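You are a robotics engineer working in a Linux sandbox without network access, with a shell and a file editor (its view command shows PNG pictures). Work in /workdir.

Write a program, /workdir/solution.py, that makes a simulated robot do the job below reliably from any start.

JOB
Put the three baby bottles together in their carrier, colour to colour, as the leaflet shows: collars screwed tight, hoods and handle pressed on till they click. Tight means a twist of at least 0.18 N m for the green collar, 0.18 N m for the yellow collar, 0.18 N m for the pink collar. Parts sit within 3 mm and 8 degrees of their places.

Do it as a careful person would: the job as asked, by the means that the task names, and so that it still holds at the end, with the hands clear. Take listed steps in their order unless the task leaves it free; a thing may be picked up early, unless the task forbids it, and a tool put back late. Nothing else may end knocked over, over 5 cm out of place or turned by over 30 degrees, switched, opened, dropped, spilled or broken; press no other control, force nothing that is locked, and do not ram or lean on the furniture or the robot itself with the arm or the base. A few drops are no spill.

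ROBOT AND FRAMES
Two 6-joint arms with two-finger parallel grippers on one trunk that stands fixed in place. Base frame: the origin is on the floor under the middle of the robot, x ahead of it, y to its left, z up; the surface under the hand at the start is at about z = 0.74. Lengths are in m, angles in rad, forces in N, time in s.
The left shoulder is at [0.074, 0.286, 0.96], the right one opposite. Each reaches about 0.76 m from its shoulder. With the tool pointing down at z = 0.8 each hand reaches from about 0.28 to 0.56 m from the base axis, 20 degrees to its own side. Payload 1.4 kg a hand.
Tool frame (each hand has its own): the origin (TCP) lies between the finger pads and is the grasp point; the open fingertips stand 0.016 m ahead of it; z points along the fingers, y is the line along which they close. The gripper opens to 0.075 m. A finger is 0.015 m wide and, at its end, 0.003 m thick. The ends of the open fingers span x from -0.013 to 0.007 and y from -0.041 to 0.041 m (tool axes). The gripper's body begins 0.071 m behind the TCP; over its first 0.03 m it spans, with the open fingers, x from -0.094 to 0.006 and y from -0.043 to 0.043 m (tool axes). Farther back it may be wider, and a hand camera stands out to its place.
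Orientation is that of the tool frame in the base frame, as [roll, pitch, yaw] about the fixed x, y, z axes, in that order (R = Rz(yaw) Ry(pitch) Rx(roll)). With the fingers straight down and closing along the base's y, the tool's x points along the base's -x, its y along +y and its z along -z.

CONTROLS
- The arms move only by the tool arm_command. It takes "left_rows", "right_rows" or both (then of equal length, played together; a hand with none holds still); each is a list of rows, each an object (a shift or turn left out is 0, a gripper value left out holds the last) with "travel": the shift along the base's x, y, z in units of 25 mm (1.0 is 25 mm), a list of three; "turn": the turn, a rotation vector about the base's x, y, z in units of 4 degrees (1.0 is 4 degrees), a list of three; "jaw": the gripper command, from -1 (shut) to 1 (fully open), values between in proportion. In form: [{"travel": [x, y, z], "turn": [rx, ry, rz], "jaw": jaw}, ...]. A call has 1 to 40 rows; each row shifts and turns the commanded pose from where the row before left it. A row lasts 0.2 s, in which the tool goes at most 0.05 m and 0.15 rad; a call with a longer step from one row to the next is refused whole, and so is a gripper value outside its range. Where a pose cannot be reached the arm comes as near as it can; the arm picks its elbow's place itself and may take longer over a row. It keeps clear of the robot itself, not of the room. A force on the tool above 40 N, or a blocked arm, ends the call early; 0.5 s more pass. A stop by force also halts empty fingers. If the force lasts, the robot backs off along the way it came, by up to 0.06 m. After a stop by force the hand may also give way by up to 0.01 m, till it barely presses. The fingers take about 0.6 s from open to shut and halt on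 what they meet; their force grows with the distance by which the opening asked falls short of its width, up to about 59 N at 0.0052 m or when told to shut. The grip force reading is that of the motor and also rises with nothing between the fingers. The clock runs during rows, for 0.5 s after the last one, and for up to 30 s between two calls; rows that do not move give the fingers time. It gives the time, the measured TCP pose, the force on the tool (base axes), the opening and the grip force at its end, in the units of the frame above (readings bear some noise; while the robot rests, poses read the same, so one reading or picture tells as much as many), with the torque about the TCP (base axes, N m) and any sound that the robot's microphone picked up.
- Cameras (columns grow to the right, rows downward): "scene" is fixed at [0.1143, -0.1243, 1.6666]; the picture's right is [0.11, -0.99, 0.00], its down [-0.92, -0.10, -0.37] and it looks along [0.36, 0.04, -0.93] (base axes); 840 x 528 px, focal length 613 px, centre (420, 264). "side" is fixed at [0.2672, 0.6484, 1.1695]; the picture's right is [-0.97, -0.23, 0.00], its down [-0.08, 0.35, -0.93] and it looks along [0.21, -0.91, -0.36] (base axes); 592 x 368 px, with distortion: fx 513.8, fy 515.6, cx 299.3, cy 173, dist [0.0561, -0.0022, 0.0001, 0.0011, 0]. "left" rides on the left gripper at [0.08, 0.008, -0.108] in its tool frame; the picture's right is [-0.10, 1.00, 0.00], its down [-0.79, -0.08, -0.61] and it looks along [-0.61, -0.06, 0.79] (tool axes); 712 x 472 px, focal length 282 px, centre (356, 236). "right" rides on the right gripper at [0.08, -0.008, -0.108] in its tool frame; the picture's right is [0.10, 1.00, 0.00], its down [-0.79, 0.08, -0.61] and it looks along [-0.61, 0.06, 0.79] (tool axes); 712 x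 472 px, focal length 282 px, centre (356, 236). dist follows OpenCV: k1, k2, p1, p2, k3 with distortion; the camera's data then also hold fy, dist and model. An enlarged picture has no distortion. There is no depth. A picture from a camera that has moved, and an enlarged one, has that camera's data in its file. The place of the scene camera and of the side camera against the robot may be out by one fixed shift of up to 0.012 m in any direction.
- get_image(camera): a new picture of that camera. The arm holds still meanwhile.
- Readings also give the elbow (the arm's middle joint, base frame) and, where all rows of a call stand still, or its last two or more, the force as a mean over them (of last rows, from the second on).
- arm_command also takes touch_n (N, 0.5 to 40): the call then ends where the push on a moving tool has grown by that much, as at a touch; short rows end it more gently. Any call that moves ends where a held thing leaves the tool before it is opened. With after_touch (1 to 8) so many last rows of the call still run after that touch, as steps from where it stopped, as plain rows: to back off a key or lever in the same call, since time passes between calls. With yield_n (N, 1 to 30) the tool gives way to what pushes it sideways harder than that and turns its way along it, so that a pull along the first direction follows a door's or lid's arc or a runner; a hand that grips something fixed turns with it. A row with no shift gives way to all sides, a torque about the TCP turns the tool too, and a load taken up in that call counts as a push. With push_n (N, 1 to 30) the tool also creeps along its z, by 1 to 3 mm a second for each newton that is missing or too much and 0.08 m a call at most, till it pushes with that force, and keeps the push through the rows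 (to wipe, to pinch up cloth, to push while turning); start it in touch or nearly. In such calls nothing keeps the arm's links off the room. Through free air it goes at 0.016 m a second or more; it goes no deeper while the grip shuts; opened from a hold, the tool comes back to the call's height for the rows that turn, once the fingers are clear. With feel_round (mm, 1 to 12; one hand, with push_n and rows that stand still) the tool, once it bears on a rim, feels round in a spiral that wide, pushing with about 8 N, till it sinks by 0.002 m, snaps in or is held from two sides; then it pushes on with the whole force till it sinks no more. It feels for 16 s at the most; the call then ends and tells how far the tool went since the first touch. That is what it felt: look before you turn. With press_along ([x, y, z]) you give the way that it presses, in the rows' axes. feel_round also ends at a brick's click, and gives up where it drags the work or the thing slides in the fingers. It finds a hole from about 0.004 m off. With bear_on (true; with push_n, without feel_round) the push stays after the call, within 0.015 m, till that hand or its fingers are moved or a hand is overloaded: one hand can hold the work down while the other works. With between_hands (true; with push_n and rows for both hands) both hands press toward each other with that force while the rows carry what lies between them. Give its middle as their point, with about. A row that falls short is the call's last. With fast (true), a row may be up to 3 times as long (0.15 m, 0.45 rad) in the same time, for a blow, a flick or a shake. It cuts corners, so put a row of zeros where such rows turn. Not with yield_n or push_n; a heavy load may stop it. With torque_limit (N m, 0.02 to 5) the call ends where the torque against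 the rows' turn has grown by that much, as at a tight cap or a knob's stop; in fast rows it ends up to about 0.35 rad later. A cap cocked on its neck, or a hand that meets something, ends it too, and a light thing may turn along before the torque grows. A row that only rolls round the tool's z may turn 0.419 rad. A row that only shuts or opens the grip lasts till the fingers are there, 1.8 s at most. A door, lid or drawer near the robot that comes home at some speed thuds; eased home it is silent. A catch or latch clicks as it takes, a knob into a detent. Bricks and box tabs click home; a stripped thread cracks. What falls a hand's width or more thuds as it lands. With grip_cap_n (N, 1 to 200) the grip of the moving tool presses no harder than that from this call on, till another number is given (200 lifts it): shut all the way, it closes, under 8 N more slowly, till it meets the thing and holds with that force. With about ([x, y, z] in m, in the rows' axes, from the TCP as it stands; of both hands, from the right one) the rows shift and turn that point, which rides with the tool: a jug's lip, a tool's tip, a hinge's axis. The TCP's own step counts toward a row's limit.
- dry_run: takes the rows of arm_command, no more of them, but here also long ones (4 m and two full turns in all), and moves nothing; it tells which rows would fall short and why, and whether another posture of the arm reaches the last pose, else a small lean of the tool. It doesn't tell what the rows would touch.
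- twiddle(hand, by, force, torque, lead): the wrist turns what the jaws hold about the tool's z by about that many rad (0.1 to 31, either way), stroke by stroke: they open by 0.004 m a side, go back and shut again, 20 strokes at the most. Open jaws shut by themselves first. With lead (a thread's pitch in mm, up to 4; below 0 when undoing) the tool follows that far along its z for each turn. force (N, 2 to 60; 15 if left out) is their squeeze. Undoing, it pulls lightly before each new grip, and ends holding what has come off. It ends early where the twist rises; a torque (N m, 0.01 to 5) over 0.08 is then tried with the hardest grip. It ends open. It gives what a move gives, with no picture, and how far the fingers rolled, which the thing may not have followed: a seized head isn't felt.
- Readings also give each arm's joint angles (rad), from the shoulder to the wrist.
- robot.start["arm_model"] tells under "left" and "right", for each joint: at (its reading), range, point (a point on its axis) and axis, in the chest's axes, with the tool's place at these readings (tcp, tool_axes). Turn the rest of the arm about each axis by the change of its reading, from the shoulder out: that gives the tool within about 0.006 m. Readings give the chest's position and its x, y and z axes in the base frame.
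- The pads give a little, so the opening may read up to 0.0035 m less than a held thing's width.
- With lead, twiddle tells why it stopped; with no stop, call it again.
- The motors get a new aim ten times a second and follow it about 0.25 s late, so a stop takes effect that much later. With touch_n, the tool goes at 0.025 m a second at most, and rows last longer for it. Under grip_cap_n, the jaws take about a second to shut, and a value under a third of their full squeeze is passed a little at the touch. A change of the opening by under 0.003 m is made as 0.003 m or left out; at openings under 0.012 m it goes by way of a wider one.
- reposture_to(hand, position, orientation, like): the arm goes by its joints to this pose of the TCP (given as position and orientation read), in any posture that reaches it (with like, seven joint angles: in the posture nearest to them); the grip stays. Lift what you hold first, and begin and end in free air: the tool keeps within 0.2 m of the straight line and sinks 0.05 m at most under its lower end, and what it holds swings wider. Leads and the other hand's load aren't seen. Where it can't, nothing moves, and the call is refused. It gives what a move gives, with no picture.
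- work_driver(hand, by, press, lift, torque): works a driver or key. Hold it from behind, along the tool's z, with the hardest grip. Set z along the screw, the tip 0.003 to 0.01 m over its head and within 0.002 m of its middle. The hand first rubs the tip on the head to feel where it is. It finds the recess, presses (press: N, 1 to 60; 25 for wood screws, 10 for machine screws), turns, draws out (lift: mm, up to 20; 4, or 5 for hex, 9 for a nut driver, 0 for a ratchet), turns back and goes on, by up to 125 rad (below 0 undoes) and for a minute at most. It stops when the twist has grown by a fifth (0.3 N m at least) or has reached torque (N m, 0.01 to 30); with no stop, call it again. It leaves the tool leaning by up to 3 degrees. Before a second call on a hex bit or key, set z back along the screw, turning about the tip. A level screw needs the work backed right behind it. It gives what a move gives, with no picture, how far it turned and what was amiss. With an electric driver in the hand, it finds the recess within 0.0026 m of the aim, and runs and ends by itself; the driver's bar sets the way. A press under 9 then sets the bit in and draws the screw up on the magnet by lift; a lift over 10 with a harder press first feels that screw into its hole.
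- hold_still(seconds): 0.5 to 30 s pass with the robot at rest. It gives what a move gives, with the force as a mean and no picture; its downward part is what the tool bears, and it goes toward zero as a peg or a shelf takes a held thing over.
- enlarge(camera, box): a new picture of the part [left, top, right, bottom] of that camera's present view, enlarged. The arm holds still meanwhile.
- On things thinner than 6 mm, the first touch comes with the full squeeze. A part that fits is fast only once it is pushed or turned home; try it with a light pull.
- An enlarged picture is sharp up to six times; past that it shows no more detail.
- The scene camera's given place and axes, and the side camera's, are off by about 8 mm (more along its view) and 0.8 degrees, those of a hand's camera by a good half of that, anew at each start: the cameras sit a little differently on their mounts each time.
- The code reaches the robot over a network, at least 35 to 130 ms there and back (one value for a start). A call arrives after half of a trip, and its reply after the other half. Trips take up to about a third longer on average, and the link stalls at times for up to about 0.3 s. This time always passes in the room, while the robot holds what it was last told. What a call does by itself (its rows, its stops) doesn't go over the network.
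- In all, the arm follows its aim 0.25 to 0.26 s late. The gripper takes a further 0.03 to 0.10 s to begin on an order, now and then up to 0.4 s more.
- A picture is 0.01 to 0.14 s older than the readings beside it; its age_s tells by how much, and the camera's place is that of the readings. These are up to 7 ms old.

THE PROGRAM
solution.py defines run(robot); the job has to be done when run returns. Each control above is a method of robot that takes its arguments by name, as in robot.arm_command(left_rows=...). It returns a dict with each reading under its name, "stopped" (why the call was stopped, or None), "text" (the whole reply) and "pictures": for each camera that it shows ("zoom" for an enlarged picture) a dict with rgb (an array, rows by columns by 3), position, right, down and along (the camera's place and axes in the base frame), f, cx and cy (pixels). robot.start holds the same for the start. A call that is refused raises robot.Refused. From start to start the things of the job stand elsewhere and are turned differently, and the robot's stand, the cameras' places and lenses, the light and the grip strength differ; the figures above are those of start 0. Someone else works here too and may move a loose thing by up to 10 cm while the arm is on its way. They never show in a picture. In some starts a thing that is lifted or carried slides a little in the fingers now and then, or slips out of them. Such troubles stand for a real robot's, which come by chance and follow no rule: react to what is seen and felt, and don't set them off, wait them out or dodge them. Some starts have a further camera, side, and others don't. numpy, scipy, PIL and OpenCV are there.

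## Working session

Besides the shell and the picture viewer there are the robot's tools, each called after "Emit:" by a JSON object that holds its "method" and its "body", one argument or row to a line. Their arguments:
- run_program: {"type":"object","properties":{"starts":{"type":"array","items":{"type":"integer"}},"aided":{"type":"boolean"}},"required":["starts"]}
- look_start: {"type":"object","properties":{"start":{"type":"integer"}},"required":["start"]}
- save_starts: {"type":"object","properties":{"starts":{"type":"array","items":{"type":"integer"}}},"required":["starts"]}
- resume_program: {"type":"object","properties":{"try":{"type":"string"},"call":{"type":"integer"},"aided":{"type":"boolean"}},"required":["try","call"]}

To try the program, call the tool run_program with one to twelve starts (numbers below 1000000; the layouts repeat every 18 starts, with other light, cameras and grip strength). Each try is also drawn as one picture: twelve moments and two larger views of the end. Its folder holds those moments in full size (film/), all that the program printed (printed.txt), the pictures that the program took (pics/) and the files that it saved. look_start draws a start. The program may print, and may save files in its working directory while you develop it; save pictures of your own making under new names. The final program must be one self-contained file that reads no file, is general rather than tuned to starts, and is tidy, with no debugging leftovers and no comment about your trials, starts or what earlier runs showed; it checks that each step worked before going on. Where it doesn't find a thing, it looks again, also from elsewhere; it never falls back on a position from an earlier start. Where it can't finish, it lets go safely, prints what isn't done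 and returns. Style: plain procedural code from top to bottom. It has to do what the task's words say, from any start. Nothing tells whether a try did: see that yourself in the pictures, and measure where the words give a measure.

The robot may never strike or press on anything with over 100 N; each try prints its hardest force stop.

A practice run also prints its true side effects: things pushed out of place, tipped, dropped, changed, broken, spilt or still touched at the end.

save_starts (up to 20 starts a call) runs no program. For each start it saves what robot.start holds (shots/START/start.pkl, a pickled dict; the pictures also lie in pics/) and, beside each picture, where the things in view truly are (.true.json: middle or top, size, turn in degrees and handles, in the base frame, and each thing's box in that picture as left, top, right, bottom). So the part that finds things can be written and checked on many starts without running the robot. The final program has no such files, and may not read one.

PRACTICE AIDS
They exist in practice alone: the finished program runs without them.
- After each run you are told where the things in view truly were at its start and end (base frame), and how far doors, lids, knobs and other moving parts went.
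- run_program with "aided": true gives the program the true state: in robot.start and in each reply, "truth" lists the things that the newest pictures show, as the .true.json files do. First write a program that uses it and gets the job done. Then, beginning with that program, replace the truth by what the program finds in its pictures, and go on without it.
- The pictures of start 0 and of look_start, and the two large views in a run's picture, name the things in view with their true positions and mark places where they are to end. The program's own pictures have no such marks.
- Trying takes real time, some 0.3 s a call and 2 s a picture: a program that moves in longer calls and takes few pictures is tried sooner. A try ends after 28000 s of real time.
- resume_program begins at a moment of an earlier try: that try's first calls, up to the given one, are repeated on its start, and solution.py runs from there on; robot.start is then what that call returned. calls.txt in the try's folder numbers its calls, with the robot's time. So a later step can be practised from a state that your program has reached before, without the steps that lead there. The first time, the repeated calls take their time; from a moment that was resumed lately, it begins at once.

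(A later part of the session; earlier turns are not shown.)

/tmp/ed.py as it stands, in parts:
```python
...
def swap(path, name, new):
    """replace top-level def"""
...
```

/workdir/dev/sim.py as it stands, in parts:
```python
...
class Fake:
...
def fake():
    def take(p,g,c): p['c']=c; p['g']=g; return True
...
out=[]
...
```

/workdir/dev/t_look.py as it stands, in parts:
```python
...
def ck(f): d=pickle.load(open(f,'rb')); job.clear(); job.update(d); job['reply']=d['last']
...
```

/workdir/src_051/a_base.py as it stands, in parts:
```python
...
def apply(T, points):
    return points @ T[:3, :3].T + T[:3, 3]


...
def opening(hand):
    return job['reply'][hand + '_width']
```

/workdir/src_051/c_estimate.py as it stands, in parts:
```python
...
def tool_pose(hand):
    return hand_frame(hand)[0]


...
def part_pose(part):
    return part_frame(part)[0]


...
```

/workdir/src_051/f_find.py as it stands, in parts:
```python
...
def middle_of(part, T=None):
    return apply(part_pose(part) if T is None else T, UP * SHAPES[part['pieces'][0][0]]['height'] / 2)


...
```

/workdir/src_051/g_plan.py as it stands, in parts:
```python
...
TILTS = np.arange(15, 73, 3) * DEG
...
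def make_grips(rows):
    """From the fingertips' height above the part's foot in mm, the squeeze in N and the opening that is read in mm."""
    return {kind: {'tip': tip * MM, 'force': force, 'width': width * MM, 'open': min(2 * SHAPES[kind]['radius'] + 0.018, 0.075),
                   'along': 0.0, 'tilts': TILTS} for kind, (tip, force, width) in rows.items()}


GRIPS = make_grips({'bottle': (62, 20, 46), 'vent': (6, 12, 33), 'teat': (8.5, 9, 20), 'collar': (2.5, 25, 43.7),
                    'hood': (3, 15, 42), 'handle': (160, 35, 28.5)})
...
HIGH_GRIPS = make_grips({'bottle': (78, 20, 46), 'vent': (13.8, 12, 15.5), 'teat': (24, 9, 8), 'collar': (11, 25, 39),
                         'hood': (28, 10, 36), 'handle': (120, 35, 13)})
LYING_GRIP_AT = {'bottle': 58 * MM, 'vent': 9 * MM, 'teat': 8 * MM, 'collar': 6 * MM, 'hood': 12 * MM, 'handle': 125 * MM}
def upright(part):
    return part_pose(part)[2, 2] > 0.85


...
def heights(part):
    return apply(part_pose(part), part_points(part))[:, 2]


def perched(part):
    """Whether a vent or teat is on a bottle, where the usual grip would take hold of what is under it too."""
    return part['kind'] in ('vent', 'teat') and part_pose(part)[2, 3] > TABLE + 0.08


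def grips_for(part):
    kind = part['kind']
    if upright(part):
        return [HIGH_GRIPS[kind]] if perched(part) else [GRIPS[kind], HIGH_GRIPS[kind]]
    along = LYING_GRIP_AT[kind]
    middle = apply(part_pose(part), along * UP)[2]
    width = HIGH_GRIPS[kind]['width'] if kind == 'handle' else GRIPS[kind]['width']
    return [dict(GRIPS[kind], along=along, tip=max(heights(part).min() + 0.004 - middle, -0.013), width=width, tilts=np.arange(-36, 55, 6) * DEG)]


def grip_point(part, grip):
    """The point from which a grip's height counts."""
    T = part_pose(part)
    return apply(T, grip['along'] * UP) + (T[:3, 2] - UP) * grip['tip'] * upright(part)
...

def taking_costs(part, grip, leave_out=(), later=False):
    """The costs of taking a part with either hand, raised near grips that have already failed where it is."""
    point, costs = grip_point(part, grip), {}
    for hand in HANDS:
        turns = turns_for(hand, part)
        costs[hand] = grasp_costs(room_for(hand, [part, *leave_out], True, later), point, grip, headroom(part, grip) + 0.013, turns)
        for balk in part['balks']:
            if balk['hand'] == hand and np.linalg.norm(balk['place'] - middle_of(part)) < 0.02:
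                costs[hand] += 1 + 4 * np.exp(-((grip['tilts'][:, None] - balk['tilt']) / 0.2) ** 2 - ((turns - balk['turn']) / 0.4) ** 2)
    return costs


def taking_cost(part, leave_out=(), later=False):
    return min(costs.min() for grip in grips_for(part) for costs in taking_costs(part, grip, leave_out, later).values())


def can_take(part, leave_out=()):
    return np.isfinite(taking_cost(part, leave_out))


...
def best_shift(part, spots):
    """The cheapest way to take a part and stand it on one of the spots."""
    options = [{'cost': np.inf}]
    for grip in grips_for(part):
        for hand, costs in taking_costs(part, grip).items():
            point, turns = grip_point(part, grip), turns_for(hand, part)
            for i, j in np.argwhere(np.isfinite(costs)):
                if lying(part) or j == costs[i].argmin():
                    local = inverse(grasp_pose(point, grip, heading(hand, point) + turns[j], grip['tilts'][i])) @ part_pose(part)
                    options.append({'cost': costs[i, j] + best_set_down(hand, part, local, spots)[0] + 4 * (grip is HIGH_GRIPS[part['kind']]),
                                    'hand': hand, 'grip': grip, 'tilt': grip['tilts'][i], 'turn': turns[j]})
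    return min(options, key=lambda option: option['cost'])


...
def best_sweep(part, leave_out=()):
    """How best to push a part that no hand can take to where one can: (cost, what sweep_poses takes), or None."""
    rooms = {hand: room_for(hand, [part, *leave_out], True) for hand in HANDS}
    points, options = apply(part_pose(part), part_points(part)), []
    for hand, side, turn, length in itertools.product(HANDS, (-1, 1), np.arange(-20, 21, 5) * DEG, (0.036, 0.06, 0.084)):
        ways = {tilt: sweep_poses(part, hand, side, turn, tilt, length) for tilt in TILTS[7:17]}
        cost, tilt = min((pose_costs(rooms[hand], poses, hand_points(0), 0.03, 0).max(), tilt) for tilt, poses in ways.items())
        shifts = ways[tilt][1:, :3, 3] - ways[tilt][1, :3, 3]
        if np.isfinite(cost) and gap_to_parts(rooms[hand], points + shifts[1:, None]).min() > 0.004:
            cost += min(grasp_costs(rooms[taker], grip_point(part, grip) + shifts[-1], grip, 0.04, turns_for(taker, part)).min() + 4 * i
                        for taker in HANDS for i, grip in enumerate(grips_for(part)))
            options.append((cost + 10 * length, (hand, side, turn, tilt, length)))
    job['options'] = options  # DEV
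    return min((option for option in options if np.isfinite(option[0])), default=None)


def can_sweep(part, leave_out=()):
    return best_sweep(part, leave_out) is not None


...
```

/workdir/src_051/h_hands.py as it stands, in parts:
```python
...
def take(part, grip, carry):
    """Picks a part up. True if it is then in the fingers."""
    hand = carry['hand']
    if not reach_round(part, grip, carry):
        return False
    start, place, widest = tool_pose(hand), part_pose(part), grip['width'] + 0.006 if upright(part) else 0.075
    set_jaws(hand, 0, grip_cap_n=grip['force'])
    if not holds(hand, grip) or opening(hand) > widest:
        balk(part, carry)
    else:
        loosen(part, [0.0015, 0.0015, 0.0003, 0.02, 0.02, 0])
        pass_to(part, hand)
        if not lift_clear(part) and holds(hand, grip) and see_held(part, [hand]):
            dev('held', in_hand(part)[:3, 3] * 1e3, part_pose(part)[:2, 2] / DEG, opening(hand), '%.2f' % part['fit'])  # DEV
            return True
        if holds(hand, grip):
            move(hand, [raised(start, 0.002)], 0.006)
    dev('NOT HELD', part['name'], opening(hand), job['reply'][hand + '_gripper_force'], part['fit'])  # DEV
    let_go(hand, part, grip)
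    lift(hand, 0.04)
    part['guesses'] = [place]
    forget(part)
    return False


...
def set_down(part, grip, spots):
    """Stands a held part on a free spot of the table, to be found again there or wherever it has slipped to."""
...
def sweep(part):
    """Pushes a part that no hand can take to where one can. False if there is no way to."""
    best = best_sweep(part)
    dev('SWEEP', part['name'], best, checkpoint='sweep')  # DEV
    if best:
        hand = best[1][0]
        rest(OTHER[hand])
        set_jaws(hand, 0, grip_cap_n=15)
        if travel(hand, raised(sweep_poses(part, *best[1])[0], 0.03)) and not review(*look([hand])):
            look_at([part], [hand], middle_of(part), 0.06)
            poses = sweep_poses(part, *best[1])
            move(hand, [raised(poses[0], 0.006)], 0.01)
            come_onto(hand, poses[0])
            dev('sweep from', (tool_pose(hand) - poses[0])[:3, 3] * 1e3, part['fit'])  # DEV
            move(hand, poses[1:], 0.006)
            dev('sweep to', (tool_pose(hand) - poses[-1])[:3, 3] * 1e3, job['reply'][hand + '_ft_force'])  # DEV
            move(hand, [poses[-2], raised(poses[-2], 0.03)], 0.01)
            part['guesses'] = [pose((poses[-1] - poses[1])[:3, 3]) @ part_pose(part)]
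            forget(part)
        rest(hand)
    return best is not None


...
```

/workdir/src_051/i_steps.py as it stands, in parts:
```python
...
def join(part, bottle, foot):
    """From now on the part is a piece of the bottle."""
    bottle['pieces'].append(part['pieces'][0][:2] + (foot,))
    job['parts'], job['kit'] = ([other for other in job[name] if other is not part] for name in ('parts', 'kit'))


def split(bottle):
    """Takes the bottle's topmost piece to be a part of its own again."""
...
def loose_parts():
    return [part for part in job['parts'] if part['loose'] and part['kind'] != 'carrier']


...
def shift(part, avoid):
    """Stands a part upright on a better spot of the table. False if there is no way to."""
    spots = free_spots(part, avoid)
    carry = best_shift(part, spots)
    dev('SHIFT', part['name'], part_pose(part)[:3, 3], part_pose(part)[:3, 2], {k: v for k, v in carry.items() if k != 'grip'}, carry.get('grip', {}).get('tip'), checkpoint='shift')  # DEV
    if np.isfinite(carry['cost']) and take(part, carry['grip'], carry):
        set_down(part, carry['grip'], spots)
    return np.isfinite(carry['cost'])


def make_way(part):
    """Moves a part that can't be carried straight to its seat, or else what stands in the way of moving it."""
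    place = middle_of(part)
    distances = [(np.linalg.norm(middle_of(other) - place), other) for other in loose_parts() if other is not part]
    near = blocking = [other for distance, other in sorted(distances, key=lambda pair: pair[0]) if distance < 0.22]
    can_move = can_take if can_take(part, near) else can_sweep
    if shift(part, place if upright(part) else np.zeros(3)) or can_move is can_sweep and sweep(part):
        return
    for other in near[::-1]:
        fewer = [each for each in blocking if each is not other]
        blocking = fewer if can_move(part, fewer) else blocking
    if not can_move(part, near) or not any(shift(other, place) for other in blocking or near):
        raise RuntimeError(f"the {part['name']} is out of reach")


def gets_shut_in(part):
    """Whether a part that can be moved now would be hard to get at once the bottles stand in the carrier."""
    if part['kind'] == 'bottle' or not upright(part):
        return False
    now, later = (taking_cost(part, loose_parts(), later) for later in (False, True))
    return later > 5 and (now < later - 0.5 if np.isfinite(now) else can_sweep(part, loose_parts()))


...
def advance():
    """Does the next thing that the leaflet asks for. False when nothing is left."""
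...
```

```bash
cd /workdir; cat > /tmp/e1.py <<'E'
import sys; sys.path.insert(0,'/tmp'); from ed import *
sub('g_plan.py', """'along': 0.0, 'tilts': TILTS} for kind""", """'widest': (width + 6) * MM, 'along': 0.0, 'tilts': TILTS} for kind""")
swap('g_plan.py','grips_for','''
def grips_for(part):
    """The grips by which a part can be moved on the table, each with a surcharge."""
    kind = part['kind']
    if perched(part) and upright(part):
        return [(HIGH_GRIPS[kind], 0)]
    if upright(part):
        return [(GRIPS[kind], 0), (dict(HIGH_GRIPS[kind], widest=0.075), 4)]
    along = LYING_GRIP_AT[kind]
    tip = max(heights(part).min() + 0.004 - apply(part_pose(part), along * UP)[2], -0.013)
    width = (HIGH_GRIPS if kind == 'handle' else GRIPS)[kind]['width']
    return [(dict(GRIPS[kind], along=along, tip=tip, width=width, widest=0.075, tilts=np.arange(-36, 55, 6) * DEG), 0)]
''')
swap('g_plan.py','taking_cost','''
def taking_cost(part, leave_out=(), later=False):
    return min(costs.min() + extra for grip, extra in grips_for(part) for costs in taking_costs(part, grip, leave_out, later).values())
''')
swap('g_plan.py','can_take','')
swap('g_plan.py','can_sweep','''
def sweeping_cost(part, leave_out=()):
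    return (best_sweep(part, leave_out) or [np.inf])[0] + 3
''')
sub('g_plan.py',"""    for grip in grips_for(part):
        for hand, costs in taking_costs(part, grip).items():""","""    for grip, extra in grips_for(part):
        for hand, costs in taking_costs(part, grip).items():""")
sub('g_plan.py',"spots)[0] + 4 * (grip is HIGH_GRIPS[part['kind']]),","spots)[0] + extra,")
sub('g_plan.py',""".min() + 4 * i
                        for taker in HANDS for i, grip in enumerate(grips_for(part)))""",""".min() + extra
                        for taker in HANDS for grip, extra in grips_for(part))""")
sub('h_hands.py',"""    start, place, widest = tool_pose(hand), part_pose(part), grip['width'] + 0.006 if upright(part) else 0.075
""","""    start, place = tool_pose(hand), part_pose(part)
""")
sub('h_hands.py',"opening(hand) > widest:","opening(hand) > grip['widest']:")
sub('h_hands.py','"""Pushes a part that no hand can take to where one can. False','"""Pushes a part that is hard to take to where a hand can get at it. False')
sub('g_plan.py','"""How best to push a part that no hand can take to where one can: (cost','"""How best to push a part to where a hand can take it: (cost')
swap('i_steps.py','make_way','''
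def make_way(part):
    """Moves a part that can't be carried straight to its seat, or first what stands in the way of moving it."""
    place = middle_of(part)
    distances = [(np.linalg.norm(middle_of(other) - place), other) for other in loose_parts() if other is not part and other['shifts'] < 2]
    near = blocking = [other for distance, other in sorted(distances, key=lambda pair: pair[0]) if distance < 0.22]
    cost_of = sweeping_cost if taking_cost(part, near) > 8 and taking_cost(part, near) > sweeping_cost(part, near) else taking_cost
    bearable = cost_of(part, near) + 2.5
    for other in near[::-1]:
        fewer = [each for each in blocking if each is not other]
        blocking = fewer if cost_of(part, fewer) <= bearable else blocking
    if any(shift(other, place) for other in blocking) or cost_of is sweeping_cost and sweep(part):
        return
    if shift(part, place if upright(part) else np.zeros(3)) or sweep(part):
        return
    if not np.isfinite(bearable) or not any(shift(other, place) for other in near):
        raise RuntimeError(f"the {part['name']} is out of reach")
''')
sub('i_steps.py',"""        set_down(part, carry['grip'], spots)
    return np.isfinite""","""        part['shifts'] += 1
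        set_down(part, carry['grip'], spots)
    return np.isfinite""")
sub('i_steps.py',"if np.isfinite(now) else can_sweep(part, loose_parts()))","if np.isfinite(now) else best_sweep(part, loose_parts()) is not None)")
E
python3 /tmp/e1.py; grep -n "balks" src/c_estimate.py; grep -n "can_take\|can_sweep\|grips_for" src/*.py dev/*.py; sed -n 1,140p src/c_estimate.py
```

```text
117:            'holder': holder, 'local': T, 'loose': True, 'seen': 0, 'fit': 0.0, 'guesses': [], 'balks': []}
src/g_plan.py:116:def grips_for(part):
src/g_plan.py:187:    return min(costs.min() + extra for grip, extra in grips_for(part) for costs in taking_costs(part, grip, leave_out, later).values())
src/g_plan.py:295:    for grip, extra in grips_for(part):
src/g_plan.py:325:                        for taker in HANDS for grip, extra in grips_for(part))
dev/t_costs.py:6:        c=[[min(c.min() for c in taking_costs(p,g,loose_parts(),later).values()) for g in grips_for(p)] for later in (False,True)]
dev/t_map.py:11:        c=[min(k.min() for k in taking_costs(v,g,others).values()) for g in grips_for(v)]
dev/t_shut.py:6:        c=[[min(c.min() for c in taking_costs(p,g,loose_parts(),later).values()) for g in grips_for(p)] for later in (False,True)]
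dev/t_shut.py:7:        c2=[[min(c.min() for c in taking_costs(p,g,[],later).values()) for g in grips_for(p)] for later in (False,True)]
dev/t_sweep.py:15:            print(h,side,turn,o,end[:2].round(3),[[round(grasp_costs(room_for(t,[v]+others,True),end,g,.04).min(),1) for t in HANDS] for g in grips_for(v)])
from b_shapes import *
# ---------------------------------------------------------------- the running estimate
# One Kalman filter holds the errors of both arms, of the cameras' mounts and of every part's pose.

JITTER = np.array([4, 3, 3, 4, 4, 4]) * 1e-3
ARM_ERRORS = np.r_[0.015, 0.012, 0.015, 0.08, 0.035, 0.09,   # joint offsets
                   0, 0.001, 0.002, 0.006, 0.012, 0,         # sag for each N m of load
                   JITTER,                                   # play, which changes as a joint moves
                   0.03, 0.006, 0.006, 0.008, 0.01, 0]       # place and lean of the arm's base
USUAL_SAG = np.array([0, 0, 0, 0.011, 0.025, 0])
MOUNT_ERRORS = {'scene': [0.008, 0.008, 0.014, 0.012, 0.012, 0.012], 'left': [0.004, 0.004, 0.006, 0.005, 0.005, 0.005]}
MOUNT_ERRORS['right'] = MOUNT_ERRORS['left']

# a finger in mm: tool x, distance from its inner face, tool z
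FINGER_OUTSIDE = np.array([(6.5, 0, 16.5), (6.5, 2.7, 16.5), (6.5, 7.5, -10.4), (6.5, 20.8, -42)]) * MM
FINGER_INSIDE = np.array([(-4.6, 0, 16), (-13, 0, 8), (-26, 0.5, -8), (-40, 1.9, -20)]) * MM
# its cross-sections: tool z, x of the back edge, thickness
FINGER_SLICES = np.array([(16.5, -5, 2.7), (8, -13, 4.3), (-10.4, -29, 7.5), (-48, -80, 23.5), (-62, -94, 23.5)]) * MM


def new_slot(sigmas):
    """Adds unknowns to the estimate and gives their place in it."""
    size, count = len(job['x']), len(sigmas)
    job['x'], job['P'] = np.pad(job['x'], (0, count)), np.pad(job['P'], (0, count))
    job['P'][size:, size:] = np.diag(np.square(sigmas))
    return slice(size, size + count)


def camera_pose(picture):
    axes = np.array([picture['right'], picture['down'], picture['along']]).T
    return pose(picture['position'], Rotation.from_matrix(axes).as_matrix())


def start_estimate():
    job.update(x=np.zeros(0), P=np.zeros((0, 0)), parts=[], mount={})
    job['arm slot'] = {hand: new_slot(ARM_ERRORS) for hand in HANDS}
    job['mount slot'] = {camera: new_slot(sigmas) for camera, sigmas in MOUNT_ERRORS.items()}
    for hand in HANDS:
        job['x'][job['arm slot'][hand]][6:12] = USUAL_SAG
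        ahead = pose(arm_base(hand) + [0.33, 0, -0.06], leaning(0, 0))   # here the errors all but cancel at the fingertips
        T, J = hand_frame(hand, ahead)
        measure((adjoint(pose(-T[:3, 3])) @ J)[:3], (ahead - T)[:3, 3], [0.003] * 3)
    for camera in MOUNT_ERRORS:
        picture = job['robot'].get_image(camera=camera)['pictures'][camera]
        carrier = read_pose(camera) if camera in HANDS else np.eye(4)
        job['mount'][camera] = {'T': inverse(carrier) @ camera_pose(picture), 'f': picture['f'], 'white': white_of(picture['rgb']),
                                'centre': np.array([picture['cx'], picture['cy']]), 'size': np.array(picture['rgb'].shape[1::-1])}


def hand_frame(hand, reading=None):
    """The true tool pose for a reading, and how it depends on the unknowns. With no hand, the base frame."""
    J = np.zeros((6, len(job['x'])))
    if hand not in HANDS:
        return np.eye(4), J
    reading = read_pose(hand) if reading is None else reading
    arm, slot = posture(hand, reading), job['arm slot'][hand]
    joints = np.c_[np.eye(6), np.diag(gravity_load(arm)), np.eye(6)]
    base = adjoint(pose(arm_base(hand)))
    errors = job['x'][slot]
    J[:, slot] = np.c_[joint_twists(arm).T @ joints, base]
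    return screw(base @ errors[18:]) @ turned_by(arm, joints @ errors[:18], reading), J


def tool_pose(hand):
    return hand_frame(hand)[0]


def joints_for(hand, poses):
    """What the joints read when the tool truly has one or many poses, and how far that is from the arm's limits."""
    errors = job['x'][job['arm slot'][hand]]
    arm = true = posture(hand, inverse(screw(adjoint(pose(arm_base(hand))) @ errors[18:])) @ poses)
    for _ in range(2):
        angles = true['angles'] - errors[:6] - errors[6:12] * gravity_load(arm) - errors[12:18]
        arm = posture(hand, tool_at(hand, angles))
    return angles, np.minimum(0.15 * np.minimum(angles - JOINT_LOW - 0.03, JOINT_HIGH - angles - 0.03).min(-1), true['stretch'])


def reading_for(hand, T):
    return within_limits(hand, joints_for(hand, T)[0])


def reach_slack(hand, poses):
    return joints_for(hand, poses)[1]


def all_frames():
    return {holder: hand_frame(holder) for holder in HANDS + (None,)}


def riding(frame, local, slot):
    """Pose and dependence on the unknowns of something that rides on a frame."""
    T, J = frame[0] @ local @ screw(job['x'][slot]), frame[1].copy()
    J[:, slot] += adjoint(T)
    return T, J


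def part_frame(part, frames=None):
    return riding(frames[part['holder']] if frames else hand_frame(part['holder']), part['local'], part['slot'])


def part_pose(part):
    return part_frame(part)[0]


def camera_frame(camera, frames=None):
    frame = frames[camera if camera in HANDS else None] if frames else hand_frame(camera)
    return riding(frame, job['mount'][camera]['T'], job['mount slot'][camera])


def add_part(kind, colour, T, sigmas, holder=None):
    """A new part; its pieces are (shape, colour, foot in the part's frame)."""
    if kind == 'carrier':
        pieces = [('ring', tint, foot) for tint, foot in RING_AT.items()] + [('peg', 'white', PEG_AT)]
    else:
        pieces = [(kind, 'pale ' + colour if kind in ('bottle', 'hood') else colour, np.zeros(3))] if kind in SHAPES else []
    return {'slot': new_slot(sigmas), 'kind': kind, 'colour': colour, 'name': f'{colour} {kind}', 'pieces': pieces,
            'holder': holder, 'local': T, 'loose': True, 'seen': 0, 'fit': 0.0, 'guesses': [], 'balks': []}


def riders(part):
    """The parts that go along when this one moves."""
    return [other for other in job['parts'] if part['kind'] == 'carrier' and not other['loose']]


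def loosen(part, sigmas, pivot=np.zeros(3)):
    """Allows for the part having shifted along its own axes, and turned about them round a pivot."""
    change = np.zeros((len(job['x']), 6))
    change[part['slot']] = adjoint(pose(pivot)) * sigmas
    for rider in riders(part):
        change[rider['slot']] = adjoint(inverse(part_pose(rider)) @ part_pose(part)) @ change[part['slot']]
    job['P'] += change @ change.T


def put_at(part, T, sigmas):
    """Forgets what was known of a part's pose and takes it to be at T."""
    slot = part['slot']
    job['x'][slot] = job['P'][slot] = job['P'][:, slot] = 0
    part.update(holder=None, local=T)
    loosen(part, sigmas)
```

```bash
cd /workdir; cat > /tmp/e1.py <<'E'
import sys; sys.path.insert(0,'/tmp'); from ed import *
sub('c_estimate.py',"'guesses': [], 'balks': []}","'guesses': [], 'balks': [], 'shifts': 0}")
sub('i_steps.py',"""    if np.isfinite(carry['cost']) and take(part, carry['grip'], carry):
        part['shifts'] += 1
""","""    part['shifts'] += np.isfinite(carry['cost'])
    if np.isfinite(carry['cost']) and take(part, carry['grip'], carry):
""")
sub('i_steps.py',"other['shifts'] < 2]","other['shifts'] < 4]")
E
python3 /tmp/e1.py; cd dev; cat > t_simck.py <<'E'
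from t_look import *
import sim
fake()
for f in sys.argv[1:]:
    ck(f); out.clear(); job.pop('dev',None)
    for p in job['kit']: p.setdefault('shifts',0)
    t0=time.time()
    try:
        for _ in range(30):
            if not S.advance(): break
    except Exception as e: out.append(repr(e))
    print(f,' '.join(o for o in out if not(o[2]==':' and float(o.split('/')[1])<4) and o!='tw90'),'%.0fs'%(time.time()-t0),flush=True)
E
(python3 t_simck.py ../runs/051_start63/c32.pkl ../runs/051_start56/c3[0-9].pkl; python3 sim.py 0 1 2 3 4 5 6) > /tmp/a.txt 2>&1 & python3 sim.py 7 8 9 10 11 12 13 14 15 16 17; wait; cat /tmp/a.txt
```

```text
L7  29s
L8 SHIFT(pink hood [ 0.62 -0.04] r39 tip3 c10.0 ->[ 0.32 -0.04] lean0) 43s
L9 SHIFT(amber teat [0.57 0.12] r45 tip8 c10.4 ->[0.4  0.02] lean0) SHIFT(blue vent [0.69 0.01] l51 tip14 c19.4 ->[ 0.38 -0.04] lean0) 79s
L10 ho:r45/4.2 25s
L11  25s
L12 te:l15/4.4 23s
L13  21s
L14 ve:l48/4.3 29s
L15 ho:r45/4.0 25s
L16  28s
L17  27s
Still running in the background as job /tmp/bash_jobs.1000/e20212f20ca8 (pid 11453).
```

```bash
cat /tmp/a.txt
```

```text
../runs/051_start63/c32.pkl SHIFT(amber teat [0.57 0.12] l39 tip8 c10.9 ->[ 0.42 -0.08] lean0) SHIFT(blue vent [0.69 0.01] l48 tip6 c15.1 ->[0.4  0.02] lean0) 59s
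../runs/051_start56/c32.pkl SHIFT(pink bottle [0.7  0.08] l51 tip62 c4.1 ->[0.46 0.  ] lean0) SHIFT(green bottle [0.62 0.19] l42 tip62 c4.1 ->[ 0.42 -0.12] lean0) SWEEP(blue vent (np.float64(15.569803759878937), ('left', -1, np.float64(-0.17453292519943295), np.float64(1.0471975511965976), 0.084))) [ 0.68 -0.07  0.74]    SHIFT(white handle [ 0.59 -0.16] r39 tip160 c2.4 ->[0.42 0.  ] lean0) ve:r48/5.6 tw50 ho:r48/4.3 ho:r33/5.0 325s
L0 SHIFT(white handle [ 0.58 -0.24] r33 tip160 c2.5 ->[ 0.3  -0.06] lean0) 26s
L1  17s
L2 SHIFT(pink bottle [0.69 0.08] l51 tip62 c4.2 ->[0.46 0.  ] lean0) SHIFT(green hood [ 0.68 -0.16] r45 tip3 c17.4 ->[ 0.4 -0.1] lean0) SHIFT(white handle [ 0.59 -0.15] r36 tip160 c2.4 ->[ 0.38 -0.02] lean0) SWEEP(blue vent (np.float64(6.607133599188246), ('right', 1, np.float64(-0.17453292519943295), np.float64(0.9948376736367679), 0.06))) [0.7  0.06 0.74]    SHIFT(blue vent [0.7  0.06] l48 tip6 c14.6 ->[0.46 0.14] lean0) SHIFT(green hood [ 0.4 -0.1] r36 tip3 c10.1 ->[0.46 0.06] lean0) tw60 ho:r33/5.0 216s
L3 ve:l42/4.6 co:r48/5.0 tw80 SHIFT(green hood [ 0.74 -0.08] r57 tip28 c15.5 ->[0.46 0.  ] lean0) ha:r63/5.9 19s
L4  20s
L5 ho:l45/5.3 ho:r33/5.6 19s
L6 ve:r42/9.2 17s
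```

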